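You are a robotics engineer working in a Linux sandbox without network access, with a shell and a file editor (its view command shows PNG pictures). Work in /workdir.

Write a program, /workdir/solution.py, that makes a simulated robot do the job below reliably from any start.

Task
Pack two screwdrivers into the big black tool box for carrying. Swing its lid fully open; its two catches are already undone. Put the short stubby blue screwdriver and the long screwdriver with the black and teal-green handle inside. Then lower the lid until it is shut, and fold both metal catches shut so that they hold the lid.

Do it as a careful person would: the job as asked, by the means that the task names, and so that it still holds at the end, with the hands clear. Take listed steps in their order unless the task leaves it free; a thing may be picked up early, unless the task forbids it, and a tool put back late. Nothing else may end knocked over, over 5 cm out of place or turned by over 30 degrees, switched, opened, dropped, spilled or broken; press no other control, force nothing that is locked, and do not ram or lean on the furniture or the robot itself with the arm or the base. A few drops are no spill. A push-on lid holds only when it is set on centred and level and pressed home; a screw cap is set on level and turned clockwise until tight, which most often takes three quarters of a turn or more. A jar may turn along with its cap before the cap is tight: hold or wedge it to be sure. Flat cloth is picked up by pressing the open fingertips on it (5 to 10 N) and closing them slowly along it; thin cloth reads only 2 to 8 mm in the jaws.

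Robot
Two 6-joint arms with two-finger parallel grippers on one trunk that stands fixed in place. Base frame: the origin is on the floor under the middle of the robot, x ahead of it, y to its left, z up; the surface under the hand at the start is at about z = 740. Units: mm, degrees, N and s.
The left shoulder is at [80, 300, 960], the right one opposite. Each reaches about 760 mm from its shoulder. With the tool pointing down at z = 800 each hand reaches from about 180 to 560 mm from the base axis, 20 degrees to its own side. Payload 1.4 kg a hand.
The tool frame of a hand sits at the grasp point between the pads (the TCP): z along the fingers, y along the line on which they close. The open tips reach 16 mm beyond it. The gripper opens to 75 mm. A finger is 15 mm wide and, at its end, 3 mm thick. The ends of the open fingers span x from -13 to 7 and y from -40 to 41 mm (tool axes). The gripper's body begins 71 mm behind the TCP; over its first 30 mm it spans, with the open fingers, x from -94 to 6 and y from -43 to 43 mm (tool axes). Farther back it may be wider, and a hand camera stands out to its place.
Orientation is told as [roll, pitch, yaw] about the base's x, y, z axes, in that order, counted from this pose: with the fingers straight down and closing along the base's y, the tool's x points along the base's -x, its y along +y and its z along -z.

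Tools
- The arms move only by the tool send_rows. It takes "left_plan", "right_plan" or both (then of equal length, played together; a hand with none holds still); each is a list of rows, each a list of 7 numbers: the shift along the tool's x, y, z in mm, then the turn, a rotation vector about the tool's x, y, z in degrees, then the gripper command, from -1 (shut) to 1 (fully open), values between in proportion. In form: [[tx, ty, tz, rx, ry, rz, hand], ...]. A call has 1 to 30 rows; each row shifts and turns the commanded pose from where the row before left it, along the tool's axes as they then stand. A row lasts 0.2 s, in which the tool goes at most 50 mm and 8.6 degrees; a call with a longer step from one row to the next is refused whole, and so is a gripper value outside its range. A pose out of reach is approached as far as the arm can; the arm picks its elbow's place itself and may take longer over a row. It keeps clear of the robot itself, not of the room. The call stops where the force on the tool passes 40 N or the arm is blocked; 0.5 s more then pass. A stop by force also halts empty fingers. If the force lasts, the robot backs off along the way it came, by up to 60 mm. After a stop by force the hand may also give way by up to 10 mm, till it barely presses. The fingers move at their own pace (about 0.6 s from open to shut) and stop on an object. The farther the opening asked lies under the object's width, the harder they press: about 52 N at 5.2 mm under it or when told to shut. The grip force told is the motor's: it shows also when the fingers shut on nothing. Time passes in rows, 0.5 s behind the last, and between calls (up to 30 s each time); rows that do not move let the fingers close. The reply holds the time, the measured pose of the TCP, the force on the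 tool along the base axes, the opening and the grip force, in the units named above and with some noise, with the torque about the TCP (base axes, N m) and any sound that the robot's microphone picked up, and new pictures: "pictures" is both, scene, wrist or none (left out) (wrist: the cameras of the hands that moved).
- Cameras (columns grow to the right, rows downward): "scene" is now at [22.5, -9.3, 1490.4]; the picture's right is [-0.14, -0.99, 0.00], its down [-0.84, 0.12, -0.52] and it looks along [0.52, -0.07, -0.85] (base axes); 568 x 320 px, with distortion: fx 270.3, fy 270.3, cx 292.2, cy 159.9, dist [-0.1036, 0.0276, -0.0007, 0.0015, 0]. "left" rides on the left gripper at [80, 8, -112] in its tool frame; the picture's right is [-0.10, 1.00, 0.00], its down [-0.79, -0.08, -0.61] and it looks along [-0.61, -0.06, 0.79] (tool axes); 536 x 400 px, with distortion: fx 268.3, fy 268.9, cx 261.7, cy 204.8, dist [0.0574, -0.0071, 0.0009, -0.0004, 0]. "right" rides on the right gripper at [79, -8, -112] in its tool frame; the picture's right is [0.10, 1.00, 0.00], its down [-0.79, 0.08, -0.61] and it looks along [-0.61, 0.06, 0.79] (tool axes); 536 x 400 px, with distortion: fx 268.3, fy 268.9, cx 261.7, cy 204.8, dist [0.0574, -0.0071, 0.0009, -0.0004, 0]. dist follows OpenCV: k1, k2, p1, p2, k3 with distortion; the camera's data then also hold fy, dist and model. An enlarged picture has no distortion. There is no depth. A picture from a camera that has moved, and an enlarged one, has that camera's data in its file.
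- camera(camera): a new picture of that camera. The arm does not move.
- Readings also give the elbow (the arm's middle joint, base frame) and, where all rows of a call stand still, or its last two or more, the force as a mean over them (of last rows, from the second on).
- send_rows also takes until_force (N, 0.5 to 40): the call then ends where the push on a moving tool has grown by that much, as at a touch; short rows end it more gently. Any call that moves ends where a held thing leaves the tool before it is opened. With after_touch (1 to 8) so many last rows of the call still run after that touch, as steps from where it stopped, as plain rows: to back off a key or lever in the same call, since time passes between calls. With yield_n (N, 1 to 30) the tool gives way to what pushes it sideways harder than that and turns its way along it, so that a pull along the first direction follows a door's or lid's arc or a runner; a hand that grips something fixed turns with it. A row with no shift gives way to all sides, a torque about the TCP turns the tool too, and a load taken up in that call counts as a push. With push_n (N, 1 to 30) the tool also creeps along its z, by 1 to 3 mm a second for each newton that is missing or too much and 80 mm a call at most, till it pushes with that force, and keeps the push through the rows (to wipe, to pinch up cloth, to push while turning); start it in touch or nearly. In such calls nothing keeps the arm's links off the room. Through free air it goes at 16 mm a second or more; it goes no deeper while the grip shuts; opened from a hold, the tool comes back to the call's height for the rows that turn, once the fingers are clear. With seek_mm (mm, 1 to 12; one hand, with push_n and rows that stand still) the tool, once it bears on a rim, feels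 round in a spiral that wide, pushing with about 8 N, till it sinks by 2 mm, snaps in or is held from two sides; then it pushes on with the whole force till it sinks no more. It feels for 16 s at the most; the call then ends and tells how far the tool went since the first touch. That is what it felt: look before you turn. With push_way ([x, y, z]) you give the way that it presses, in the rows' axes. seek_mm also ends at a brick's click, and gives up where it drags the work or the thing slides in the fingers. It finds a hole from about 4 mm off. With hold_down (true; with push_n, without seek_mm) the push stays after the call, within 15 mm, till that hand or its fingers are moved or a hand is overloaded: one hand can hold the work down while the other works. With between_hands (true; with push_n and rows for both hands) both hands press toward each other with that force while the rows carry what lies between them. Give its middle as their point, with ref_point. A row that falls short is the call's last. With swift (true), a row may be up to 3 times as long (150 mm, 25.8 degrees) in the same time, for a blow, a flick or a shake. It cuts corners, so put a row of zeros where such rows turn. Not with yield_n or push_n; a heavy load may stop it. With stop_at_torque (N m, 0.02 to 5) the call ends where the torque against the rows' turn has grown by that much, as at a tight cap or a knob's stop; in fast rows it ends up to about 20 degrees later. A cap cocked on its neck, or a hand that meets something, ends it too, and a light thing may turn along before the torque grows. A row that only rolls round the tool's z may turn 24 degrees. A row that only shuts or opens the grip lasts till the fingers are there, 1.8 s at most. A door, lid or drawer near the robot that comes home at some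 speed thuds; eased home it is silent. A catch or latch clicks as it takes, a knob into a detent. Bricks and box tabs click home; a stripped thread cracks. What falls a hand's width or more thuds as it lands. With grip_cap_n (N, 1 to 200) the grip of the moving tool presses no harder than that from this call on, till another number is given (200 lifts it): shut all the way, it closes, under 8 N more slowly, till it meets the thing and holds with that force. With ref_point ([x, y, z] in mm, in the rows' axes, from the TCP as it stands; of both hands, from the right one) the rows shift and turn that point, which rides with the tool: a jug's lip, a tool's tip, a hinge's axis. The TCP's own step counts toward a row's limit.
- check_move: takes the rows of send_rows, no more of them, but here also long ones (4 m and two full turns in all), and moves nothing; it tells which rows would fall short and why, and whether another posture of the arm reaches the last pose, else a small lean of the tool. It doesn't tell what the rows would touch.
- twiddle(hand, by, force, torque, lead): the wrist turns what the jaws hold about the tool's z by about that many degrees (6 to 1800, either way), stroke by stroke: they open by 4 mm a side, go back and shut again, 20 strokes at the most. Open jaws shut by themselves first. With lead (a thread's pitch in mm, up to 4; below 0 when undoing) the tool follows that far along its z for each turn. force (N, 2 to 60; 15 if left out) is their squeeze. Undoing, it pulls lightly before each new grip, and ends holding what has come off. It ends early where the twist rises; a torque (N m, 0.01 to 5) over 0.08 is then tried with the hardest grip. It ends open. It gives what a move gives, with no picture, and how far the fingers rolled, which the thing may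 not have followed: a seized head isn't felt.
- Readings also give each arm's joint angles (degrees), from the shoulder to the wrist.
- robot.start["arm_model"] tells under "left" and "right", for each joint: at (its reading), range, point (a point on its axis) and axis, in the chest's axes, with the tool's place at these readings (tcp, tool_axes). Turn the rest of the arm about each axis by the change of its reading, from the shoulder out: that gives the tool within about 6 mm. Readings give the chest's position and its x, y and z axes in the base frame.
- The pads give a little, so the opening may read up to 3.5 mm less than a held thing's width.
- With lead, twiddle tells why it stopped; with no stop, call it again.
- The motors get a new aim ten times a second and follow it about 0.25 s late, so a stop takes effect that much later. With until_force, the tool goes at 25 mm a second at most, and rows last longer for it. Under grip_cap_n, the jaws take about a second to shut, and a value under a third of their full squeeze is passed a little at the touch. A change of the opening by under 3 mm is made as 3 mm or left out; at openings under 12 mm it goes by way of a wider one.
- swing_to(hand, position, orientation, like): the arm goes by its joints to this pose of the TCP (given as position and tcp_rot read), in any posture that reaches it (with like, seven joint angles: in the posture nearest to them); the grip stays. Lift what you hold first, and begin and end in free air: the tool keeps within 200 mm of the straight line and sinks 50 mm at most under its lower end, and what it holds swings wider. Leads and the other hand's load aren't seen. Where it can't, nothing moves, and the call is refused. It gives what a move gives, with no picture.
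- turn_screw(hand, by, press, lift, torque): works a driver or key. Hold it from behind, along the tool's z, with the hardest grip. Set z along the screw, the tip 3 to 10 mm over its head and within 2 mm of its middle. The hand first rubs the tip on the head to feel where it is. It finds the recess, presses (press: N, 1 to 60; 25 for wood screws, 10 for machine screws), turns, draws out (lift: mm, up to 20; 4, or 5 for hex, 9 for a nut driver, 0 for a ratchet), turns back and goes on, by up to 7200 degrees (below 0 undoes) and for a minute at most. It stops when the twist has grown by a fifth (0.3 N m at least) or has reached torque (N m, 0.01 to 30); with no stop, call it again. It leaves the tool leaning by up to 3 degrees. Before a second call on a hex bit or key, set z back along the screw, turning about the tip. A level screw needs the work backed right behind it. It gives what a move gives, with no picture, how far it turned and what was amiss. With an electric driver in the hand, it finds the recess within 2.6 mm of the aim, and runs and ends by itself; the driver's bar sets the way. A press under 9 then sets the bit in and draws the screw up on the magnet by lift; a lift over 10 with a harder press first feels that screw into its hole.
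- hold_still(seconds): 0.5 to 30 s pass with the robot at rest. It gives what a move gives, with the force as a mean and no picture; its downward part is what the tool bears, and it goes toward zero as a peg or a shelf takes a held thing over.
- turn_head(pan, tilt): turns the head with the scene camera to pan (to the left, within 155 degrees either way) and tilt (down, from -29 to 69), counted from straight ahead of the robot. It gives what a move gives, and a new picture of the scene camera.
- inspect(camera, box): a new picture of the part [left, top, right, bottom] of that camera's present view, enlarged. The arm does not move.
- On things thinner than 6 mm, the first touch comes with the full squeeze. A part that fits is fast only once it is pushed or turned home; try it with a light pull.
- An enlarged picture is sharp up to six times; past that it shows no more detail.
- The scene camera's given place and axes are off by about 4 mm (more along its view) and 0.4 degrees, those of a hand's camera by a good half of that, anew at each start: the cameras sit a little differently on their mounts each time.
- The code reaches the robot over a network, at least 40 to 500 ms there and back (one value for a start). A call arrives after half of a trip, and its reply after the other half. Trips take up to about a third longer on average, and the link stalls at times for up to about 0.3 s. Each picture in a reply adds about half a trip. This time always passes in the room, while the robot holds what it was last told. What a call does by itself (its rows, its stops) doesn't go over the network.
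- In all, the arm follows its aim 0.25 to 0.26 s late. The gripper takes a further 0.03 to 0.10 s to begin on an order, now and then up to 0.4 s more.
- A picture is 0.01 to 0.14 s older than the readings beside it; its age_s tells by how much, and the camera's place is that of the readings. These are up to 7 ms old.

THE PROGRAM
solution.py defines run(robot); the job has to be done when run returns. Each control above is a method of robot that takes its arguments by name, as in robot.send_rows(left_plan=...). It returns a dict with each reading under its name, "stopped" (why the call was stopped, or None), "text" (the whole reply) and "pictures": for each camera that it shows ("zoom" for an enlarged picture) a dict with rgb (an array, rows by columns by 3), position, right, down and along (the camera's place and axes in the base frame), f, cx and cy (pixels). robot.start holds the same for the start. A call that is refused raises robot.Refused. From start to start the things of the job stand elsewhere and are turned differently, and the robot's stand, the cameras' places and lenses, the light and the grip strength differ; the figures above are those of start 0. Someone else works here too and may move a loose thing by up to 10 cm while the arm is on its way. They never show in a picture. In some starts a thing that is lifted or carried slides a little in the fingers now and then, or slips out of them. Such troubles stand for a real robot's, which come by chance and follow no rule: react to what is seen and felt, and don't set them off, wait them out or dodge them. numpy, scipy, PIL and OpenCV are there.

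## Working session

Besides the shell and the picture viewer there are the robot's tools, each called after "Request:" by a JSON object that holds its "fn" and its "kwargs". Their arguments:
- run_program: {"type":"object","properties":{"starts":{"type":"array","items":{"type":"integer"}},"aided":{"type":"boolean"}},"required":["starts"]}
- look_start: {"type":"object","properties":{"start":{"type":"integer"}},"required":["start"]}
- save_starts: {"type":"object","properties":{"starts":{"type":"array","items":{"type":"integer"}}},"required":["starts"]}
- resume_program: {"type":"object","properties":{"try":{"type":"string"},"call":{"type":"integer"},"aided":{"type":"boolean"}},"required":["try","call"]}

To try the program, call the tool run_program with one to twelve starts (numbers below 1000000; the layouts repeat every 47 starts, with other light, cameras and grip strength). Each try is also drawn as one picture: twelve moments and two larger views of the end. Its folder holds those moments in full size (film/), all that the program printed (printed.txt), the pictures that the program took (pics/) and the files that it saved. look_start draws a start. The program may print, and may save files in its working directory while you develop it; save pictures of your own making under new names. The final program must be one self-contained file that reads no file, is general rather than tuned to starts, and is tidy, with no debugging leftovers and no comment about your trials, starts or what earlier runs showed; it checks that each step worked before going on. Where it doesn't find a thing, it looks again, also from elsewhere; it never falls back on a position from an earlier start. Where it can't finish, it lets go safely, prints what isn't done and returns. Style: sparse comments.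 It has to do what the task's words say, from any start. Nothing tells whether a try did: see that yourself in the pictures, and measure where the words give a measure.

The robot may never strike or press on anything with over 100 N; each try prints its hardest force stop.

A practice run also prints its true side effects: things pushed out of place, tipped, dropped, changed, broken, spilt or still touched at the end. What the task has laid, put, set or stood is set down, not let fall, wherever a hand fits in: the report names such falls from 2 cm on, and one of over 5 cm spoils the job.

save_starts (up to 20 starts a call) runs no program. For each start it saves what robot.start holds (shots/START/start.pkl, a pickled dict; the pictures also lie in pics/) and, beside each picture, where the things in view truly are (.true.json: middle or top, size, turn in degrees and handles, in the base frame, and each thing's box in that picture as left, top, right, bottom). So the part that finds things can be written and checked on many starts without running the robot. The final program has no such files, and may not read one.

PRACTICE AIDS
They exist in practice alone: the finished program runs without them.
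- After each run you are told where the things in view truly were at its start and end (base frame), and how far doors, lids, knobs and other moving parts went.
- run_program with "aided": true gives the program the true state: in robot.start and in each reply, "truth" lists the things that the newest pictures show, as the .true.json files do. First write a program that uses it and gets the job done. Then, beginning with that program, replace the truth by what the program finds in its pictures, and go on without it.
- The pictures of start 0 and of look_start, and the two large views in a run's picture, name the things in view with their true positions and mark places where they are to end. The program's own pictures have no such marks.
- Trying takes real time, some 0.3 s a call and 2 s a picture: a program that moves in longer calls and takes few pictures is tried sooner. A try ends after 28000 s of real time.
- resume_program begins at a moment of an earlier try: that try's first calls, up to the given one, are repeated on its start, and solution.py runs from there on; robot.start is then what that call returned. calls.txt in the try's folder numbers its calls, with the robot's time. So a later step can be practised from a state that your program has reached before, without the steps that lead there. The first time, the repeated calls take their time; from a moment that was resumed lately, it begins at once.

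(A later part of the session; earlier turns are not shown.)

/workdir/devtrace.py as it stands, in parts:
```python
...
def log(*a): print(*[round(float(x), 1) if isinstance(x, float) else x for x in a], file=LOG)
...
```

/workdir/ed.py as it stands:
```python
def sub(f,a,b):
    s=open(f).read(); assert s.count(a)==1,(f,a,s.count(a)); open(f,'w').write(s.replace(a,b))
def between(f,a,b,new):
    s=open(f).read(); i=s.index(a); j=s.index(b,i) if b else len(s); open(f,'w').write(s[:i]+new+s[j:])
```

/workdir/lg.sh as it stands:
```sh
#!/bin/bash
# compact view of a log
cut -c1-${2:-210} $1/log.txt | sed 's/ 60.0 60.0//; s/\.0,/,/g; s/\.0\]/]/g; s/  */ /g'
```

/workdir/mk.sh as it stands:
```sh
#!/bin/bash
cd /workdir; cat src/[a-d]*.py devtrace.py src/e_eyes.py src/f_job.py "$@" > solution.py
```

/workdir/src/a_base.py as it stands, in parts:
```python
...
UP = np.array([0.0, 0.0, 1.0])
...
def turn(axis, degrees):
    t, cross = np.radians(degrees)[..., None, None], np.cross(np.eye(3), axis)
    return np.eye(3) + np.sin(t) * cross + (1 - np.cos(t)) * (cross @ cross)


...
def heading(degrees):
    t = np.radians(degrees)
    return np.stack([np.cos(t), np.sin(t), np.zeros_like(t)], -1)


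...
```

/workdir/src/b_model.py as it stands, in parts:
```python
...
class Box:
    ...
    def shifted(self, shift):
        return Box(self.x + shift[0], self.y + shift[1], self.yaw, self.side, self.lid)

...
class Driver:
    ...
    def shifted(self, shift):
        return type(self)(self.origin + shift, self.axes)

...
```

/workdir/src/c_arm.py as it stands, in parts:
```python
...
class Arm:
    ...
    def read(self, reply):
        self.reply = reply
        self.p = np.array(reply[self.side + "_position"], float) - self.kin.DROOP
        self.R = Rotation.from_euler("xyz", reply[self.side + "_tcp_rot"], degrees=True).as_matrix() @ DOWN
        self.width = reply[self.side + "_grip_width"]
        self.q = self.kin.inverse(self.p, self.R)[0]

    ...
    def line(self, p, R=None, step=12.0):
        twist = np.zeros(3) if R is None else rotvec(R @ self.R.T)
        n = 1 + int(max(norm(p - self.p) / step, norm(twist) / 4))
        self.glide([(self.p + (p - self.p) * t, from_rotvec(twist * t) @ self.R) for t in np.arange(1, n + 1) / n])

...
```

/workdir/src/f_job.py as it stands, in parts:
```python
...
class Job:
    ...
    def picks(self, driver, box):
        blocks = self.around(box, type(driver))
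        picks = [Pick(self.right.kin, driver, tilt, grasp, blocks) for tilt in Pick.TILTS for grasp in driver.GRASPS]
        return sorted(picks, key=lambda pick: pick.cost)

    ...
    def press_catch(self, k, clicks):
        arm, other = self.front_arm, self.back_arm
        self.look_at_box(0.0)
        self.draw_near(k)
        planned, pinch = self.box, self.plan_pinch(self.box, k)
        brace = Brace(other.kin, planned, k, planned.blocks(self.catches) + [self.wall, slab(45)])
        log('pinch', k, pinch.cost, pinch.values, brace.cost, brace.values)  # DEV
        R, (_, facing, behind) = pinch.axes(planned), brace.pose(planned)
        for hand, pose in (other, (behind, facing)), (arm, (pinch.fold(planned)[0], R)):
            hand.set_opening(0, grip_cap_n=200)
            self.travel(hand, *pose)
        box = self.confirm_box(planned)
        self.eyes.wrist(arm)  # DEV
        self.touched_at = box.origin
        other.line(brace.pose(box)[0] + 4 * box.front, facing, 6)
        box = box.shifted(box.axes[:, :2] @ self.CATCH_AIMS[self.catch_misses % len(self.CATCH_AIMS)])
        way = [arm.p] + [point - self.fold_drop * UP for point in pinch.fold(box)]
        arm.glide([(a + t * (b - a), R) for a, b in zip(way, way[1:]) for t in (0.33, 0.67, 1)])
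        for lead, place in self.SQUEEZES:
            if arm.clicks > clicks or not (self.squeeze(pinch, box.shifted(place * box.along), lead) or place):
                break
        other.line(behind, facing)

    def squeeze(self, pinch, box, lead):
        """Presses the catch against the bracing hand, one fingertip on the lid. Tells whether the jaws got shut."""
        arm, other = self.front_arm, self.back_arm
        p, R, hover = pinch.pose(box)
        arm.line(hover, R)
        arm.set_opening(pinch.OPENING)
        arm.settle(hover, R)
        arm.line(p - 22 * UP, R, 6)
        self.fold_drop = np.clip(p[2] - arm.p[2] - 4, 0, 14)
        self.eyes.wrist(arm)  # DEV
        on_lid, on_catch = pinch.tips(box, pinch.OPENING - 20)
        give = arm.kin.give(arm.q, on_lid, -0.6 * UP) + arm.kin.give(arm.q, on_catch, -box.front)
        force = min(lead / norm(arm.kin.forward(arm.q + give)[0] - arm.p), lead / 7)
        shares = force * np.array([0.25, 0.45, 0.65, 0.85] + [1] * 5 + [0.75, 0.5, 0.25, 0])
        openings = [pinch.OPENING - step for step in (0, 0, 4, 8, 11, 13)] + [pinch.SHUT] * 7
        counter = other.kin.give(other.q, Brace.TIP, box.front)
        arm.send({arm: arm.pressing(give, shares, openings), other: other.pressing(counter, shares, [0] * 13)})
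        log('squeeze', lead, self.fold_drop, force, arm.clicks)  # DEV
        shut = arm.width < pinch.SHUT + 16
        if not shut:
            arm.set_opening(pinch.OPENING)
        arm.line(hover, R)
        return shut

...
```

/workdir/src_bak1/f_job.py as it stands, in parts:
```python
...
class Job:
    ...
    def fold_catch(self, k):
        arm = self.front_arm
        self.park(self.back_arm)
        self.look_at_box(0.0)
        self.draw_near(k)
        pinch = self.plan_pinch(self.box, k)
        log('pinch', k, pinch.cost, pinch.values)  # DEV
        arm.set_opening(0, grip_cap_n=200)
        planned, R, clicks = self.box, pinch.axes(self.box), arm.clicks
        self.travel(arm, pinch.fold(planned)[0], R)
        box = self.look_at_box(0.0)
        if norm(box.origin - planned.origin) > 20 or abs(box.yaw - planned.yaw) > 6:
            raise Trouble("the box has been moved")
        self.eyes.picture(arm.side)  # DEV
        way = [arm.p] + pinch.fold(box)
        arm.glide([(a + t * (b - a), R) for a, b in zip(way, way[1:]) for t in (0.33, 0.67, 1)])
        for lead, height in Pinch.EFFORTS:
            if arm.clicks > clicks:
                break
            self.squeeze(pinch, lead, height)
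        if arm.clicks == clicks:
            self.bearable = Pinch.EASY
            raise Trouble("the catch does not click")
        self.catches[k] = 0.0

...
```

View /workdir/m.png

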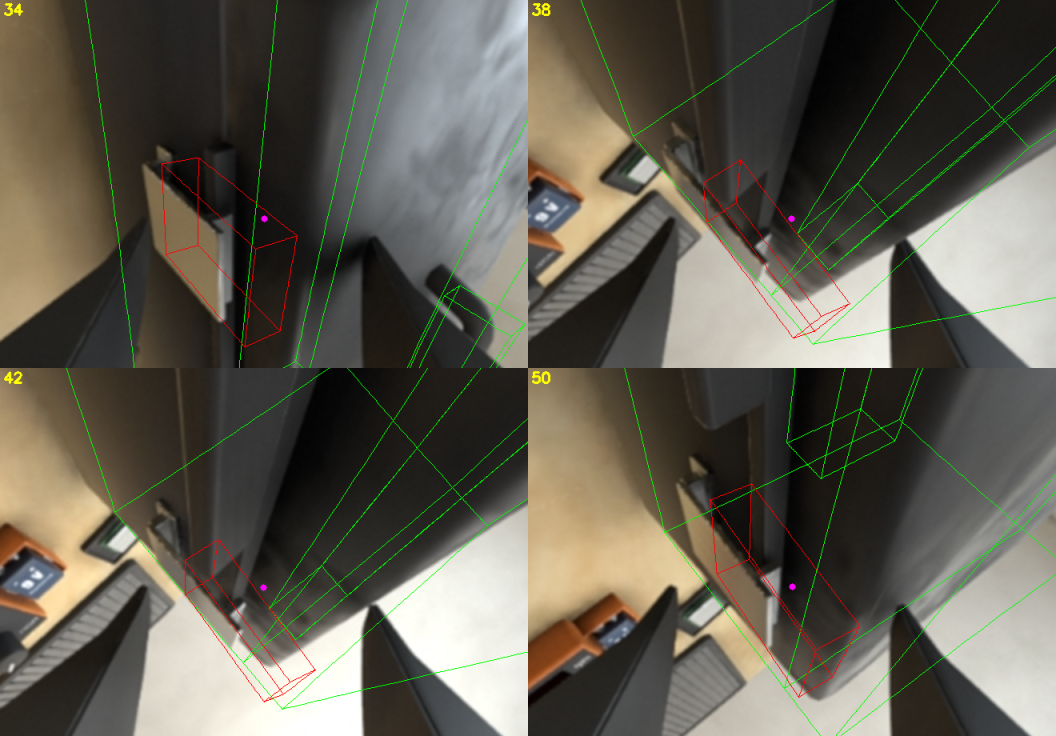

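```bash
cd /workdir && python - <<'E'
import glob,re
o=[]
for d in sorted(glob.glob('runs/04[89]*')+glob.glob('runs/05[02]*')):
    L=open(d+'/log.txt').read().split('\n')
    for i,l in enumerate(L):
        if l.startswith('pinch'):
            v=l.split('[')[1].split(']')[0].split(); c=l.split()[2]
            j=next((j for j in range(i+1,len(L)) if L[j].startswith(('squeeze','pinch'))),None)
            if j is None or not L[j].startswith('squeeze'): continue
            ok='click' in L[j-1]+L[j-2]
            if float(v[0])>39.5 or not ok: o.append((float(v[0]),float(v[1]),c,d[-3:],ok))
for x in sorted(o): print(x,end=' ')
E
```

```text
(38.3, 17.8, '0.3', '129', False) (39.6, 30.6, '1.0', '127', True) (39.7, 37.6, '1.5', '129', False) (40.0, 36.2, '1.4', '119', True) (40.0, 36.8, '1.4', '115', True) (40.4, 34.0, '1.3', '138', True) (40.6, 36.9, '1.5', '131', True) (40.7, 40.0, '1.9', '125', True) (40.9, 37.0, '1.5', '133', True) (41.3, 39.5, '1.9', '121', True) (41.5, 38.1, '1.6', '122', True) (42.1, 39.9, '1.9', '135', True) (43.5, 40.5, '2.2', '128', True) (44.4, 40.8, '2.6', '132', False) (44.6, 43.5, '4.6', '134', True) (44.7, 43.0, '4.4', '124', True) (44.8, 40.8, '2.5', '132', False) (45.0, 44.8, '5.3', '123', True) (45.0, 45.2, '5.6', '130', True) (45.0, 45.3, '5.6', '139', True) (45.0, 45.7, '5.8', '117', True) 
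```

```bash
cd /workdir && for r in 052_start132 052_start134 052_start135 050_start123 052_start133; do n=$(grep -n "^offset" runs/$r/log.txt | tail -1 | cut -d: -f1); ./lg.sh runs/$r 260 | sed 's/stub\[[^]]*\][^ ]*//; s/scre\[[^]]*\][^ ]*//; s/box \[[^]]*\]//' | sed -n "$((n+2)),$((n+6))p" | cut -c1-120; echo; done
```

```text
 l t268.8 p[642 95 968] lag[ -7 -1 -17] F[-5 1 -5] w13.7  -7.0 36.9 
 l t275.6 p[636 54 943] lag[-12 9 -34] F[-3 3 -5] w13.7  -7.0 14.8 
 l t282.4 p[634 42 928] lag[-12 12 -34] F[12 -5 -2] w13.7  -7.0 5.5 
 l t286.6 p[633 37 920] lag[-12 12 -32] F[-2 4 -6] w13.7  -7.0 0.9 
 l t288.8 p[633 37 917] lag[ 0 0 -3] F[ 8 -3 1] w13.7  -7.0 -0.0 heard: thud

 l t271.4 p[600 81 963] lag[ -9 -2 -15] F[-2 0 -3] w13.7  6.0 34.8 
 l t278.2 p[603 38 934] lag[-15 5 -33] F[-7 3 -6] w13.7  6.0 10.4 
 l t285.0 p[604 26 918] lag[-14 6 -34] F[-7 4 -6] w13.7  6.0 0.4 heard: thud
 l t289.4 p[603 26 917] lag[-14 11 -25] F[-8 7 -4] w13.7  6.0 -0.0 
 l t291.4 p[603 27 916] lag[ 0 1 -1] F[-3 3 -2] w13.7  6.0 -0.0 

 l t249.1 p[612 106 982] lag[-1 -3 -8] F[-3 0 -5] w13.4  0.0 36.6 
 l t255.8 p[610 63 955] lag[ -7 2 -23] F[-4 4 -6] w13.3  1.0 13.0 
 l t262.6 p[610 50 939] lag[ -6 3 -24] F[-5 4 -7] w13.3  1.0 3.8 
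 l t266.5 p[609 45 932] lag[ -6 3 -21] F[-3 3 -5] w13.3  1.0 -0.0 heard: thud
 l t268.1 p[609 45 931] lag[ 0 0 -2] F[-6 4 -4] w13.3  1.0 -0.0 

 l t300.4 p[599 140 958] lag[-18 -15 -11] F[-12 0 -3] w14.0  4.0 31.1 
 l t307.1 p[602 98 924] lag[-24 -7 -33] F[-9 1 -6] w13.8  4.0 4.5 
 l t313.8 p[602 92 917] lag[-24 1 -25] F[-9 3 -2] w13.8  4.0 -0.0 heard: thud
 l t317.9 p[605 90 917] lag[-21 5 -15] F[-8 4 -1] w13.8  4.0 -0.0 
 l t319.6 p[604 89 917] lag[-1 -1 -1] F[ 4 -2 2] w13.8  4.0 -0.0 

 l t277.3 p[560 202 951] lag[-18 -11 -13] F[-7 -1 -4] w13.7  -1.0 31.9 
 l t284.2 p[560 162 920] lag[-25 -3 -30] F[-4 1 -3] w13.7  -1.0 6.9 
 l t291.1 p[560 153 909] lag[-26 2 -27] F[-8 4 -3] w14.1  -1.0 -0.0 
 l t295.1 p[562 152 908] lag[-24 6 -18] F[-7 3 0] w14.1  -1.0 -0.0 
 l t297.2 p[560 152 908] lag[-1 0 -1] F[-2 2 0] w14.1  -1.0 -0.0 
```

```bash
cd /workdir && cat > e3.py <<'E'
from ed import *
f='src/f_job.py'
sub(f,'''            if arm.clicks > clicks or not (self.squeeze(pinch, box.shifted(place * box.along), lead) or place):
                break
''','''            if arm.clicks > clicks:
                break
            shut = self.squeeze(pinch, box.shifted(place * box.along), lead)
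            if not shut and self.catch_misses % 2 == 0:
                break  # the catch may not have been folded up
''')
sub(f,"self.fold_drop = np.clip(p[2] - arm.p[2] - 4, 0, 14)","self.fold_drop = np.clip(p[2] - arm.p[2] - 4, 0, 16)")
sub(f,"arm.line(p - 22 * UP, R, 6)","arm.line(p - (22 + self.fold_drop / 2) * UP, R, 6)")
E
python e3.py; cat > xmove.py <<'E'

# as if things had been moved: the program's belief is spoiled just before the arm sets out
_take, _bar, _done = Job.take, Job.take_bar, set()
RNG = np.random.default_rng()
def _off():
    return RNG.uniform(60, 100) * heading(RNG.uniform(0, 360))
def take(self, kind, choose):
    if kind not in _done:
        _done.add(kind); d = self.drivers[kind]
        for _ in range(200):
            e = kind(d.origin + _off(), turn(UP, d.yaw + RNG.uniform(-25, 25)))
            if self.picks(e, self.box)[0].cost < 10: break
        log('FAKE', kind.NAME, e.origin - d.origin); self.drivers[kind] = e
    return _take(self, kind, choose)
def take_bar(self, farthest):
    if 'box' not in _done:
        _done.add('box'); s = _off() * [0.6, 1, 0]; log('FAKE box', s); self.box = farthest = self.box.shifted(s)
    return _bar(self, farthest)
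Job.take, Job.take_bar = take, take_bar
E
./mk.sh xmove.py
```

```text
(no output)
```

Request:
{"fn": "run_program", "kwargs": {"starts": [141,142,146,148], "aided": true}}

```text
start 141: the program ran to its end; ended at 445 s after 155 calls; force stops 0; side effects: none; picture: runs/053_start141/film.png
truly, at the start (base frame, mm): tool box lid middle [629.0, 75.0, 896.0], turned to -0.0 degrees (shut 0.0, open 105.0); stubby screwdriver middle [660.0, -140.0, 755.0], turned 90.0 degrees; tool box middle [629.0, 80.0, 801.0], turned 0.0 degrees; screwdriver middle [526.0, -227.0, 756.0], turned 94.0 degrees; tool box left catch middle [519.0, -47.0, 835.0], turned to 60.0 degrees (shut 0.0, open 60.0); tool box right catch middle [739.0, -47.0, 835.0], turned to 60.0 degrees (shut 0.0, open 60.0); dusting brush middle [455.0, 320.0, 748.0], turned -178.0 degrees; washer bag middle [498.0, -310.0, 748.0]; washer middle [490.0, -275.0, 741.0], turned 90.0 degrees; sponge middle [420.0, 420.0, 756.0]; washer middle [501.0, -287.0, 741.0], turned 90.0 degrees; warranty leaflet middle [435.0, -151.0, 740.0], its own corners [[481.0, -213.0, 740.0], [478.0, -88.0, 740.0], [388.0, -90.0, 740.0], [391.0, -215.0, 741.0]], 100% lying open; fan connector middle [552.0, -335.0, 743.0], turned 173.0 degrees; fan lead middle [583.0, -272.0, 742.0]; computer middle [529.0, -536.0, 922.0], turned 85.0 degrees; case fan rotor middle [642.0, -307.0, 753.0], turned to -0.0 degrees (shut 0.0, open 360.0)
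truly, at the end (base frame, mm): tool box lid middle [633.0, 77.0, 896.0], turned to -0.0 degrees (shut 0.0, open 105.0); tool box middle [633.0, 82.0, 801.0], turned -1.0 degrees; tool box left catch middle [522.0, -26.0, 854.0], turned to 0.0 degrees (shut 0.0, open 60.0); tool box right catch middle [742.0, -28.0, 854.0], turned to 0.0 degrees (shut 0.0, open 60.0); sponge middle [420.0, 420.0, 756.0]; dusting brush middle [455.0, 320.0, 748.0], turned -178.0 degrees; warranty leaflet middle [434.0, -163.0, 740.0], its own corners [[482.0, -223.0, 740.0], [476.0, -99.0, 741.0], [386.0, -103.0, 740.0], [392.0, -228.0, 740.0]], 100% lying open; washer bag middle [498.0, -310.0, 748.0]; supply switch middle [371.0, -524.0, 800.0], turned to -10.0 degrees (shut -10.0, open 10.0); spray bottle middle [425.0, 575.0, 875.0], turned 110.0 degrees; computer middle [529.0, -536.0, 922.0], turned 85.0 degrees; fan connector middle [552.0, -335.0, 743.0], turned 173.0 degrees; fan lead middle [583.0, -272.0, 742.0]; memory module middle [521.0, -553.0, 869.0], turned 85.0 degrees; dock cord middle [574.0, 487.0, 746.0]; drive dock middle [656.0, 350.0, 773.0], turned 90.0 degrees
truly, parts that move: tool box lid turns from 0 (shut) to 105 (open) degrees: -0 at the start, -0 to 105 on the way, -0 at the end; tool box left catch turns from 0 (shut) to 60 (open) degrees: 60 at the start, 0 to 60 on the way, 0 at the end; tool box right catch turns from 0 (shut) to 60 (open) degrees: 60 at the start, 0 to 60 on the way, 0 at the end; case fan rotor turns from 0 (shut) to 360 (open) degrees: -0 at the start, -0 to -0 on the way, -0 at the end; speed dial turns from 0 (shut) to 270 (open) degrees: 0 at the start, 0 to 0 on the way, 0 at the end; tester switch turns from -10 (shut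) to 10 (open) degrees: -10 at the start, -10 to -10 on the way, -10 at the end; dock switch turns from -10 (shut) to 10 (open) degrees: -10 at the start, -10 to -10 on the way, -10 at the end; supply switch turns from -10 (shut) to 10 (open) degrees: -10 at the start, -10 to -10 on the way, -10 at the end
Hitch: the box has been moved.
Hitch: the stubby screwdriver has been moved.
Hitch: the long screwdriver is not where it was.
Both screwdrivers are in the box, its lid is shut and both catches have clicked.

start 142: the program ran to its end; ended at 456 s after 150 calls; force stops 0; side effects: none; picture: runs/053_start142/film.png
truly, at the start (base frame, mm): tool box lid middle [576.0, 83.0, 896.0], turned to -0.0 degrees (shut 0.0, open 105.0); stubby screwdriver middle [610.0, -90.0, 755.0], turned 90.0 degrees; tool box middle [576.0, 88.0, 801.0], turned -5.0 degrees; screwdriver middle [476.0, -177.0, 756.0], turned 94.0 degrees; tool box left catch middle [455.0, -28.0, 835.0], turned to 60.0 degrees (shut 0.0, open 60.0); tool box right catch middle [674.0, -49.0, 835.0], turned to 60.0 degrees (shut 0.0, open 60.0); fan connector middle [502.0, -285.0, 743.0], turned 173.0 degrees; washer bag middle [448.0, -260.0, 748.0]; dusting brush middle [405.0, 370.0, 748.0], turned -178.0 degrees; washer middle [451.0, -237.0, 741.0], turned 90.0 degrees; fan lead middle [533.0, -222.0, 742.0]; case fan rotor middle [592.0, -257.0, 753.0], turned to -0.0 degrees (shut 0.0, open 360.0); case fan middle [592.0, -257.0, 752.0], turned 118.0 degrees; washer middle [440.0, -225.0, 741.0], turned 90.0 degrees; computer middle [479.0, -486.0, 922.0], turned 85.0 degrees; sponge middle [370.0, 470.0, 756.0]
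truly, at the end (base frame, mm): tool box lid middle [580.0, 81.0, 896.0], turned to -0.0 degrees (shut 0.0, open 105.0); tool box middle [581.0, 86.0, 801.0], turned -5.0 degrees; tool box left catch middle [462.0, -14.0, 854.0], turned to 0.0 degrees (shut 0.0, open 60.0); tool box right catch middle [682.0, -32.0, 854.0], turned to 0.0 degrees (shut 0.0, open 60.0); central radiator screw middle [460.0, -358.0, 989.0], turned to 720.0 degrees (shut 720.0, open 0.0); washer bag middle [448.0, -260.0, 748.0]; washer middle [440.0, -225.0, 741.0], turned 90.0 degrees; dusting brush middle [405.0, 370.0, 748.0], turned -178.0 degrees; warranty leaflet middle [394.0, -110.0, 740.0], its own corners [[440.0, -171.0, 740.0], [438.0, -46.0, 741.0], [348.0, -48.0, 740.0], [350.0, -173.0, 740.0]], 100% lying open; sponge middle [370.0, 470.0, 756.0]; supply switch middle [321.0, -474.0, 800.0], turned to -10.0 degrees (shut -10.0, open 10.0); computer middle [479.0, -486.0, 922.0], turned 85.0 degrees; fan connector middle [502.0, -285.0, 743.0], turned 173.0 degrees; fan lead middle [533.0, -222.0, 742.0]; spray bottle middle [375.0, 625.0, 875.0], turned 110.0 degrees; case fan rotor middle [592.0, -257.0, 753.0], turned to -0.0 degrees (shut 0.0, open 360.0)
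truly, parts that move: tool box lid turns from 0 (shut) to 105 (open) degrees: -0 at the start, -0 to 105 on the way, -0 at the end; tool box left catch turns from 0 (shut) to 60 (open) degrees: 60 at the start, 0 to 60 on the way, 0 at the end; tool box right catch turns from 0 (shut) to 60 (open) degrees: 60 at the start, 0 to 60 on the way, 0 at the end; case fan rotor turns from 0 (shut) to 360 (open) degrees: -0 at the start, -0 to -0 on the way, -0 at the end; central radiator screw turns from 720 (shut) to 0 (open) degrees: 720 at the start, 720 to 720 on the way, 720 at the end; speed dial turns from 0 (shut) to 270 (open) degrees: 0 at the start, 0 to 0 on the way, 0 at the end; dock switch turns from -10 (shut) to 10 (open) degrees: -10 at the start, -10 to -10 on the way, -10 at the end; tester switch turns from -10 (shut) to 10 (open) degrees: -10 at the start, -10 to -10 on the way, -10 at the end
Hitch: the box has been moved.
Hitch: the stubby screwdriver has been moved.
Hitch: the long screwdriver has been moved.
Both screwdrivers are in the box, its lid is shut and both catches have clicked.

start 146: the program ran to its end; ended at 437 s after 155 calls; force stops 0; side effects: none; picture: runs/053_start146/film.png
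truly, at the start (base frame, mm): tool box lid middle [547.0, 89.0, 896.0], turned to -0.0 degrees (shut 0.0, open 105.0); stubby screwdriver middle [560.0, -140.0, 755.0], turned 90.0 degrees; tool box middle [547.0, 84.0, 801.0], turned -176.0 degrees; screwdriver middle [426.0, -227.0, 756.0], turned 94.0 degrees; tool box left catch middle [647.0, 219.0, 835.0], turned to 60.0 degrees (shut 0.0, open 60.0); tool box right catch middle [428.0, 202.0, 835.0], turned to 60.0 degrees (shut 0.0, open 60.0); washer bag middle [398.0, -310.0, 748.0]; washer middle [401.0, -287.0, 741.0], turned 90.0 degrees; washer middle [390.0, -275.0, 741.0], turned 90.0 degrees; dusting brush middle [355.0, 320.0, 748.0], turned -178.0 degrees; fan connector middle [452.0, -335.0, 743.0], turned 173.0 degrees; fan lead middle [483.0, -272.0, 742.0]; sponge middle [320.0, 420.0, 756.0]; case fan rotor middle [542.0, -307.0, 753.0], turned to -0.0 degrees (shut 0.0, open 360.0); case fan middle [542.0, -307.0, 752.0], turned 118.0 degrees; drive dock middle [556.0, 350.0, 773.0], turned 90.0 degrees
truly, at the end (base frame, mm): tool box lid middle [548.0, 87.0, 896.0], turned to -0.0 degrees (shut 0.0, open 105.0); tool box middle [548.0, 82.0, 801.0], turned -176.0 degrees; tool box left catch middle [650.0, 199.0, 854.0], turned to 0.0 degrees (shut 0.0, open 60.0); tool box right catch middle [431.0, 183.0, 854.0], turned to 0.0 degrees (shut 0.0, open 60.0); central radiator screw middle [410.0, -408.0, 989.0], turned to 720.0 degrees (shut 720.0, open 0.0); dusting brush middle [355.0, 320.0, 748.0], turned -178.0 degrees; spray bottle trigger middle [338.0, 541.0, 965.0], turned to -0.0 degrees (shut 0.0, open 20.0); sponge middle [320.0, 420.0, 756.0]; washer bag middle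 [398.0, -310.0, 748.0]; washer middle [390.0, -275.0, 741.0], turned 90.0 degrees; washer middle [401.0, -287.0, 741.0], turned 90.0 degrees; computer middle [429.0, -536.0, 922.0], turned 85.0 degrees; warranty leaflet middle [340.0, -161.0, 740.0], its own corners [[386.0, -222.0, 740.0], [383.0, -97.0, 741.0], [293.0, -99.0, 740.0], [296.0, -224.0, 740.0]], 100% lying open; fan connector middle [452.0, -335.0, 743.0], turned 173.0 degrees; supply switch middle [271.0, -524.0, 800.0], turned to -10.0 degrees (shut -10.0, open 10.0); spray bottle middle [325.0, 575.0, 875.0], turned 110.0 degrees
truly, parts that move: tool box lid turns from 0 (shut) to 105 (open) degrees: -0 at the start, -0 to 105 on the way, -0 at the end; tool box left catch turns from 0 (shut) to 60 (open) degrees: 60 at the start, 0 to 60 on the way, 0 at the end; tool box right catch turns from 0 (shut) to 60 (open) degrees: 60 at the start, 0 to 60 on the way, 0 at the end; case fan rotor turns from 0 (shut) to 360 (open) degrees: -0 at the start, -0 to -0 on the way, -0 at the end; central radiator screw turns from 720 (shut) to 0 (open) degrees: 720 at the start, 720 to 720 on the way, 720 at the end; dock switch turns from -10 (shut) to 10 (open) degrees: -10 at the start, -10 to -10 on the way, -10 at the end; speed dial turns from 0 (shut) to 270 (open) degrees: 0 at the start, 0 to 0 on the way, 0 at the end; tester switch turns from -10 (shut) to 10 (open) degrees: -10 at the start, -10 to -10 on the way, -10 at the end
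Hitch: the box has been moved.
Hitch: the stubby screwdriver has been moved.
Hitch: the long screwdriver has been moved.
Both screwdrivers are in the box, its lid is shut and both catches have clicked.

start 148: the program ran to its end; ended at 436 s after 153 calls; force stops 0; side effects: none; picture: runs/053_start148/film.png
truly, at the start (base frame, mm): tool box lid middle [560.0, 82.0, 896.0], turned to -0.0 degrees (shut 0.0, open 105.0); stubby screwdriver middle [560.0, -140.0, 755.0], turned 90.0 degrees; tool box middle [560.0, 77.0, 801.0], turned -175.0 degrees; screwdriver middle [426.0, -227.0, 756.0], turned 94.0 degrees; tool box left catch middle [658.0, 213.0, 835.0], turned to 60.0 degrees (shut 0.0, open 60.0); tool box right catch middle [439.0, 194.0, 835.0], turned to 60.0 degrees (shut 0.0, open 60.0); washer bag middle [398.0, -310.0, 748.0]; washer middle [401.0, -287.0, 741.0], turned 90.0 degrees; washer middle [390.0, -275.0, 741.0], turned 90.0 degrees; dusting brush middle [355.0, 320.0, 748.0], turned -178.0 degrees; fan connector middle [452.0, -335.0, 743.0], turned 173.0 degrees; fan lead middle [483.0, -272.0, 742.0]; sponge middle [320.0, 420.0, 756.0]; case fan rotor middle [542.0, -307.0, 753.0], turned to -0.0 degrees (shut 0.0, open 360.0); drive dock middle [556.0, 350.0, 773.0], turned 90.0 degrees; case fan middle [542.0, -307.0, 752.0], turned 118.0 degrees
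truly, at the end (base frame, mm): tool box lid middle [563.0, 82.0, 896.0], turned to -0.0 degrees (shut 0.0, open 105.0); tool box middle [563.0, 77.0, 801.0], turned -175.0 degrees; tool box left catch middle [664.0, 195.0, 854.0], turned to 0.0 degrees (shut 0.0, open 60.0); tool box right catch middle [444.0, 176.0, 854.0], turned to 0.0 degrees (shut 0.0, open 60.0); central radiator screw middle [410.0, -408.0, 989.0], turned to 720.0 degrees (shut 720.0, open 0.0); dusting brush middle [355.0, 320.0, 748.0], turned -178.0 degrees; spray bottle trigger middle [338.0, 541.0, 965.0], turned to -0.0 degrees (shut 0.0, open 20.0); sponge middle [320.0, 420.0, 756.0]; washer bag middle [398.0, -310.0, 748.0]; washer middle [390.0, -275.0, 741.0], turned 90.0 degrees; warranty leaflet middle [335.0, -162.0, 740.0], its own corners [[381.0, -223.0, 740.0], [378.0, -98.0, 741.0], [288.0, -101.0, 740.0], [291.0, -226.0, 740.0]], 100% lying open; computer middle [429.0, -536.0, 922.0], turned 85.0 degrees; fan connector middle [452.0, -335.0, 743.0], turned 173.0 degrees; supply switch middle [271.0, -524.0, 800.0], turned to -10.0 degrees (shut -10.0, open 10.0); fan lead middle [483.0, -272.0, 742.0]; spray bottle middle [325.0, 575.0, 875.0], turned 110.0 degrees
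truly, parts that move: tool box lid turns from 0 (shut) to 105 (open) degrees: -0 at the start, -0 to 105 on the way, -0 at the end; tool box left catch turns from 0 (shut) to 60 (open) degrees: 60 at the start, 0 to 60 on the way, 0 at the end; tool box right catch turns from 0 (shut) to 60 (open) degrees: 60 at the start, 0 to 60 on the way, 0 at the end; case fan rotor turns from 0 (shut) to 360 (open) degrees: -0 at the start, -0 to -0 on the way, -0 at the end; central radiator screw turns from 720 (shut) to 0 (open) degrees: 720 at the start, 720 to 720 on the way, 720 at the end; speed dial turns from 0 (shut) to 270 (open) degrees: 0 at the start, 0 to 0 on the way, 0 at the end; dock switch turns from -10 (shut) to 10 (open) degrees: -10 at the start, -10 to -10 on the way, -10 at the end; tester switch turns from -10 (shut) to 10 (open) degrees: -10 at the start, -10 to -10 on the way, -10 at the end
Hitch: the box has been moved.
Hitch: the stubby screwdriver has been moved.
Hitch: the long screwdriver has been moved.
Both screwdrivers are in the box, its lid is shut and both catches have clicked.
```

```bash
cd /workdir && cat > final.sh <<'E'
#!/bin/bash
cd /workdir; python - <<'P'
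import glob,re
parts=[''.join(l for l in open(f) if '# DEV' not in l).strip('\n') for f in sorted(glob.glob('src/*.py'))]
open('solution.py','w').write('\n\n\n'.join(parts)+'\n')
P
E
chmod +x final.sh; ./final.sh; wc solution.py; python -m pyflakes solution.py 2>&1 | head; python -m pycodestyle --max-line-length=120 solution.py 2>&1 | head -5; grep -nE "log\(|trace\(|shot\(|truth|DEV|open\(" solution.py; awk 'length>120{print FILENAME": "FNR}' solution.py; python - <<'E'
import ast,re,collections
src=open('/workdir/solution.py').read(); t=ast.parse(src)
words=collections.Counter(re.findall(r'[A-Za-z_]\w*',src))
defs=set()
for n in ast.walk(t):
    if isinstance(n,(ast.FunctionDef,ast.ClassDef)): defs.add(n.name)
    if isinstance(n,ast.Name) and isinstance(n.ctx,ast.Store): defs.add(n.id)
    if isinstance(n,ast.Attribute) and isinstance(n.ctx,ast.Store): defs.add(n.attr)
print('once',[d for d in defs if words[d]==1])
loads={n.attr for n in ast.walk(t) if isinstance(n,ast.Attribute) and isinstance(n.ctx,ast.Load)}
print('attr never read',{n.attr for n in ast.walk(t) if isinstance(n,ast.Attribute) and isinstance(n.ctx,ast.Store)}-loads)
for f in ast.walk(t):
    if isinstance(f,ast.FunctionDef):
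        st={n.id for n in ast.walk(f) if isinstance(n,ast.Name) and isinstance(n.ctx,ast.Store)}|{a.arg for a in f.args.args}
        ld={n.id for n in ast.walk(f) if isinstance(n,ast.Name) and isinstance(n.ctx,ast.Load)}
        u=st-ld-{'_','self'}
        if u: print(f.name,u)
E
grep -n "#" solution.py | cut -c1-130
```

```text
 1550  9025 73738 solution.py
python3.13: No module named pyflakes
python3.13: No module named pycodestyle
775:    return np.log(np.maximum(2 * rgb[..., 0] - rgb[..., 2], rgb[..., 1]) + 12)
780:    logs = np.log(rgb + 10)
907:        step = np.tanh(np.linalg.norm(np.log((outer + 12) / (inner + 12)), axis=1) / 0.4)
930:    logs = np.log(view.smooth(width / 3, driver.origin) + 12)
once ['run']
attr never read set()
68:# ---------------------------------------------------------------- shapes
226:    DROOP = 9.0 * UP  # the hand hangs this much lower than its motors tell
325:# ---------------------------------------------------------------- motion
504:# ---------------------------------------------------------------- choosing poses
728:# ---------------------------------------------------------------- seeing
1072:# ---------------------------------------------------------------- the job
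1080:    SQUEEZES = [(95, 0), (125, -8), (145, 8)]  # the command's lead, the place along the box
1101:    # ------------------------------------------------------------ looking and getting about
1179:    # ------------------------------------------------------------ lid
1281:    # ------------------------------------------------------------ screwdrivers
1425:    # ------------------------------------------------------------ catches
1484:                break  # the catch may not have been folded up
1517:    # ------------------------------------------------------------ all in all
```

Request:
{"fn": "run_program", "kwargs": {"starts": [1000,1001,1002,1003,1004,1005,1006,1007,1008,1009,1010,1011]}}

```text
start 1000: the program ran to its end; ended at 359 s after 128 calls; force stops 0; side effects: none; picture: runs/054_start1000/film.png
truly, at the start (base frame, mm): tool box lid middle [583.0, 76.0, 896.0], turned to -0.0 degrees (shut 0.0, open 105.0); stubby screwdriver middle [510.0, -140.0, 755.0], turned 90.0 degrees; tool box middle [583.0, 71.0, 801.0], turned 180.0 degrees; screwdriver middle [376.0, -227.0, 756.0], turned 94.0 degrees; tool box left catch middle [694.0, 197.0, 835.0], turned to 60.0 degrees (shut 0.0, open 60.0); tool box right catch middle [474.0, 199.0, 835.0], turned to 60.0 degrees (shut 0.0, open 60.0); washer bag middle [348.0, -310.0, 748.0]; fan connector middle [402.0, -335.0, 743.0], turned 173.0 degrees; fan lead middle [433.0, -272.0, 742.0]; washer middle [351.0, -287.0, 741.0], turned 90.0 degrees; washer middle [340.0, -275.0, 741.0], turned 90.0 degrees; case fan rotor middle [492.0, -307.0, 753.0], turned to -0.0 degrees (shut 0.0, open 360.0); drive dock middle [506.0, 350.0, 773.0], turned 90.0 degrees; case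 fan middle [492.0, -307.0, 752.0], turned 118.0 degrees; dusting brush middle [305.0, 320.0, 748.0], turned -178.0 degrees; sponge middle [270.0, 420.0, 756.0]
truly, at the end (base frame, mm): tool box lid middle [584.0, 74.0, 896.0], turned to -0.0 degrees (shut 0.0, open 105.0); tool box middle [584.0, 69.0, 801.0], turned 179.0 degrees; tool box left catch middle [696.0, 176.0, 854.0], turned to 0.0 degrees (shut 0.0, open 60.0); tool box right catch middle [476.0, 179.0, 854.0], turned to 0.0 degrees (shut 0.0, open 60.0); central radiator screw middle [360.0, -408.0, 989.0], turned to 720.0 degrees (shut 720.0, open 0.0); dusting brush middle [305.0, 320.0, 748.0], turned -178.0 degrees; washer bag middle [348.0, -310.0, 748.0]; spray bottle trigger middle [288.0, 541.0, 965.0], turned to -0.0 degrees (shut 0.0, open 20.0); washer middle [340.0, -275.0, 741.0], turned 90.0 degrees; washer middle [351.0, -287.0, 741.0], turned 90.0 degrees; sponge middle [270.0, 420.0, 756.0]; computer middle [379.0, -536.0, 922.0], turned 85.0 degrees; fan connector middle [402.0, -335.0, 743.0], turned 173.0 degrees; fan lead middle [433.0, -272.0, 742.0]; warranty leaflet middle [284.0, -151.0, 740.0], its own corners [[331.0, -213.0, 740.0], [328.0, -88.0, 741.0], [238.0, -90.0, 740.0], [241.0, -215.0, 740.0]], 100% lying open; memory module middle [371.0, -553.0, 869.0], turned 85.0 degrees
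truly, parts that move: tool box lid turns from 0 (shut) to 105 (open) degrees: -0 at the start, -0 to 105 on the way, -0 at the end; tool box left catch turns from 0 (shut) to 60 (open) degrees: 60 at the start, 0 to 60 on the way, 0 at the end; tool box right catch turns from 0 (shut) to 60 (open) degrees: 60 at the start, 0 to 60 on the way, 0 at the end; case fan rotor turns from 0 (shut) to 360 (open) degrees: -0 at the start, -0 to -0 on the way, -0 at the end; dock switch turns from -10 (shut) to 10 (open) degrees: -10 at the start, -10 to -10 on the way, -10 at the end; central radiator screw turns from 720 (shut) to 0 (open) degrees: 720 at the start, 720 to 720 on the way, 720 at the end; speed dial turns from 0 (shut) to 270 (open) degrees: 0 at the start, 0 to 0 on the way, 0 at the end; tester switch turns from -10 (shut) to 10 (open) degrees: -10 at the start, -10 to -10 on the way, -10 at the end
Both screwdrivers are in the box, its lid is shut and both catches have clicked.

start 1001: the program ran to its end; ended at 354 s after 127 calls; force stops 1, the hardest at 40 N; side effects: none; picture: runs/054_start1001/film.png
truly, at the start (base frame, mm): tool box lid middle [603.0, 19.0, 896.0], turned to -0.0 degrees (shut 0.0, open 105.0); stubby screwdriver middle [610.0, -140.0, 755.0], turned 90.0 degrees; tool box middle [603.0, 24.0, 801.0], turned -3.0 degrees; screwdriver middle [476.0, -227.0, 756.0], turned 94.0 degrees; tool box left catch middle [487.0, -98.0, 835.0], turned to 60.0 degrees (shut 0.0, open 60.0); tool box right catch middle [707.0, -108.0, 835.0], turned to 60.0 degrees (shut 0.0, open 60.0); dusting brush middle [405.0, 320.0, 748.0], turned -178.0 degrees; washer bag middle [448.0, -310.0, 748.0]; washer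 middle [440.0, -275.0, 741.0], turned 90.0 degrees; washer middle [451.0, -287.0, 741.0], turned 90.0 degrees; sponge middle [370.0, 420.0, 756.0]; fan connector middle [502.0, -335.0, 743.0], turned 173.0 degrees; fan lead middle [533.0, -272.0, 742.0]; warranty leaflet middle [385.0, -151.0, 740.0], its own corners [[431.0, -213.0, 740.0], [428.0, -88.0, 740.0], [338.0, -90.0, 740.0], [341.0, -215.0, 741.0]], 100% lying open; computer middle [479.0, -536.0, 922.0], turned 85.0 degrees; case fan rotor middle [592.0, -307.0, 753.0], turned to -0.0 degrees (shut 0.0, open 360.0)
truly, at the end (base frame, mm): tool box lid middle [610.0, 24.0, 896.0], turned to -0.0 degrees (shut 0.0, open 105.0); tool box middle [610.0, 29.0, 801.0], turned -3.0 degrees; tool box left catch middle [495.0, -75.0, 854.0], turned to 0.0 degrees (shut 0.0, open 60.0); tool box right catch middle [714.0, -86.0, 854.0], turned to 0.0 degrees (shut 0.0, open 60.0); central radiator screw middle [460.0, -408.0, 989.0], turned to 720.0 degrees (shut 720.0, open 0.0); dusting brush middle [405.0, 320.0, 748.0], turned -178.0 degrees; sponge middle [370.0, 420.0, 756.0]; washer bag middle [448.0, -310.0, 748.0]; warranty leaflet middle [384.0, -159.0, 740.0], its own corners [[432.0, -220.0, 740.0], [425.0, -95.0, 741.0], [336.0, -99.0, 740.0], [342.0, -224.0, 740.0]], 100% lying open; supply switch middle [321.0, -524.0, 800.0], turned to -10.0 degrees (shut -10.0, open 10.0); spray bottle middle [375.0, 575.0, 875.0], turned 110.0 degrees; computer middle [479.0, -536.0, 922.0], turned 85.0 degrees; fan connector middle [502.0, -335.0, 743.0], turned 173.0 degrees; fan lead middle [533.0, -272.0, 742.0]; dock cord middle [524.0, 487.0, 746.0]; drive dock middle [606.0, 350.0, 773.0], turned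 90.0 degrees
truly, parts that move: tool box lid turns from 0 (shut) to 105 (open) degrees: -0 at the start, -0 to 105 on the way, -0 at the end; tool box left catch turns from 0 (shut) to 60 (open) degrees: 60 at the start, 0 to 60 on the way, 0 at the end; tool box right catch turns from 0 (shut) to 60 (open) degrees: 60 at the start, 0 to 60 on the way, 0 at the end; case fan rotor turns from 0 (shut) to 360 (open) degrees: -0 at the start, -0 to -0 on the way, -0 at the end; central radiator screw turns from 720 (shut) to 0 (open) degrees: 720 at the start, 720 to 720 on the way, 720 at the end; speed dial turns from 0 (shut) to 270 (open) degrees: 0 at the start, 0 to 0 on the way, 0 at the end; tester switch turns from -10 (shut) to 10 (open) degrees: -10 at the start, -10 to -10 on the way, -10 at the end; dock switch turns from -10 (shut) to 10 (open) degrees: -10 at the start, -10 to -10 on the way, -10 at the end
Both screwdrivers are in the box, its lid is shut and both catches have clicked.

start 1002: the program ran to its end; ended at 367 s after 122 calls; force stops 0; side effects: none; picture: runs/054_start1002/film.png
truly, at the start (base frame, mm): tool box lid middle [520.0, 82.0, 896.0], turned to -0.0 degrees (shut 0.0, open 105.0); stubby screwdriver middle [510.0, -140.0, 755.0], turned 90.0 degrees; tool box middle [520.0, 77.0, 801.0], turned 176.0 degrees; screwdriver middle [376.0, -227.0, 756.0], turned 94.0 degrees; tool box left catch middle [639.0, 196.0, 835.0], turned to 60.0 degrees (shut 0.0, open 60.0); tool box right catch middle [419.0, 211.0, 835.0], turned to 60.0 degrees (shut 0.0, open 60.0); fan connector middle [402.0, -335.0, 743.0], turned 173.0 degrees; washer bag middle [348.0, -310.0, 748.0]; fan lead middle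 [433.0, -272.0, 742.0]; washer middle [351.0, -287.0, 741.0], turned 90.0 degrees; washer middle [340.0, -275.0, 741.0], turned 90.0 degrees; case fan rotor middle [492.0, -307.0, 753.0], turned to -0.0 degrees (shut 0.0, open 360.0); case fan middle [492.0, -307.0, 752.0], turned 118.0 degrees; drive dock middle [506.0, 350.0, 773.0], turned 90.0 degrees; dusting brush middle [305.0, 320.0, 748.0], turned -178.0 degrees; sponge middle [270.0, 420.0, 756.0]
truly, at the end (base frame, mm): tool box lid middle [522.0, 84.0, 896.0], turned to -0.0 degrees (shut 0.0, open 105.0); tool box middle [522.0, 79.0, 801.0], turned 177.0 degrees; tool box left catch middle [638.0, 181.0, 854.0], turned to 0.0 degrees (shut 0.0, open 60.0); tool box right catch middle [419.0, 194.0, 854.0], turned to 0.0 degrees (shut 0.0, open 60.0); central radiator screw middle [360.0, -408.0, 989.0], turned to 720.0 degrees (shut 720.0, open 0.0); dusting brush middle [305.0, 320.0, 748.0], turned -178.0 degrees; front radiator screw middle [472.0, -418.0, 989.0], turned to 720.0 degrees (shut 720.0, open 0.0); washer bag middle [348.0, -310.0, 748.0]; spray bottle trigger middle [288.0, 541.0, 965.0], turned to -0.0 degrees (shut 0.0, open 20.0); washer middle [340.0, -275.0, 741.0], turned 90.0 degrees; washer middle [351.0, -287.0, 741.0], turned 90.0 degrees; sponge middle [270.0, 420.0, 756.0]; computer middle [379.0, -536.0, 922.0], turned 85.0 degrees; fan connector middle [402.0, -335.0, 743.0], turned 173.0 degrees; fan lead middle [433.0, -272.0, 742.0]; warranty leaflet middle [284.0, -151.0, 740.0], its own corners [[331.0, -213.0, 740.0], [328.0, -88.0, 741.0], [238.0, -90.0, 740.0], [241.0, -215.0, 740.0]], 100% lying open
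truly, parts that move: tool box lid turns from 0 (shut) to 105 (open) degrees: -0 at the start, -0 to 105 on the way, -0 at the end; tool box left catch turns from 0 (shut) to 60 (open) degrees: 60 at the start, 0 to 60 on the way, 0 at the end; tool box right catch turns from 0 (shut) to 60 (open) degrees: 60 at the start, 0 to 60 on the way, 0 at the end; case fan rotor turns from 0 (shut) to 360 (open) degrees: -0 at the start, -0 to -0 on the way, -0 at the end; dock switch turns from -10 (shut) to 10 (open) degrees: -10 at the start, -10 to -10 on the way, -10 at the end; speed dial turns from 0 (shut) to 270 (open) degrees: 0 at the start, 0 to 0 on the way, 0 at the end; tester switch turns from -10 (shut) to 10 (open) degrees: -10 at the start, -10 to -10 on the way, -10 at the end; spray bottle trigger turns from 0 (shut) to 20 (open) degrees: -0 at the start, -0 to -0 on the way, -0 at the end
Both screwdrivers are in the box, its lid is shut and both catches have clicked.

start 1003: the program ran to its end; ended at 398 s after 142 calls; force stops 0; side effects: none; picture: runs/054_start1003/film.png
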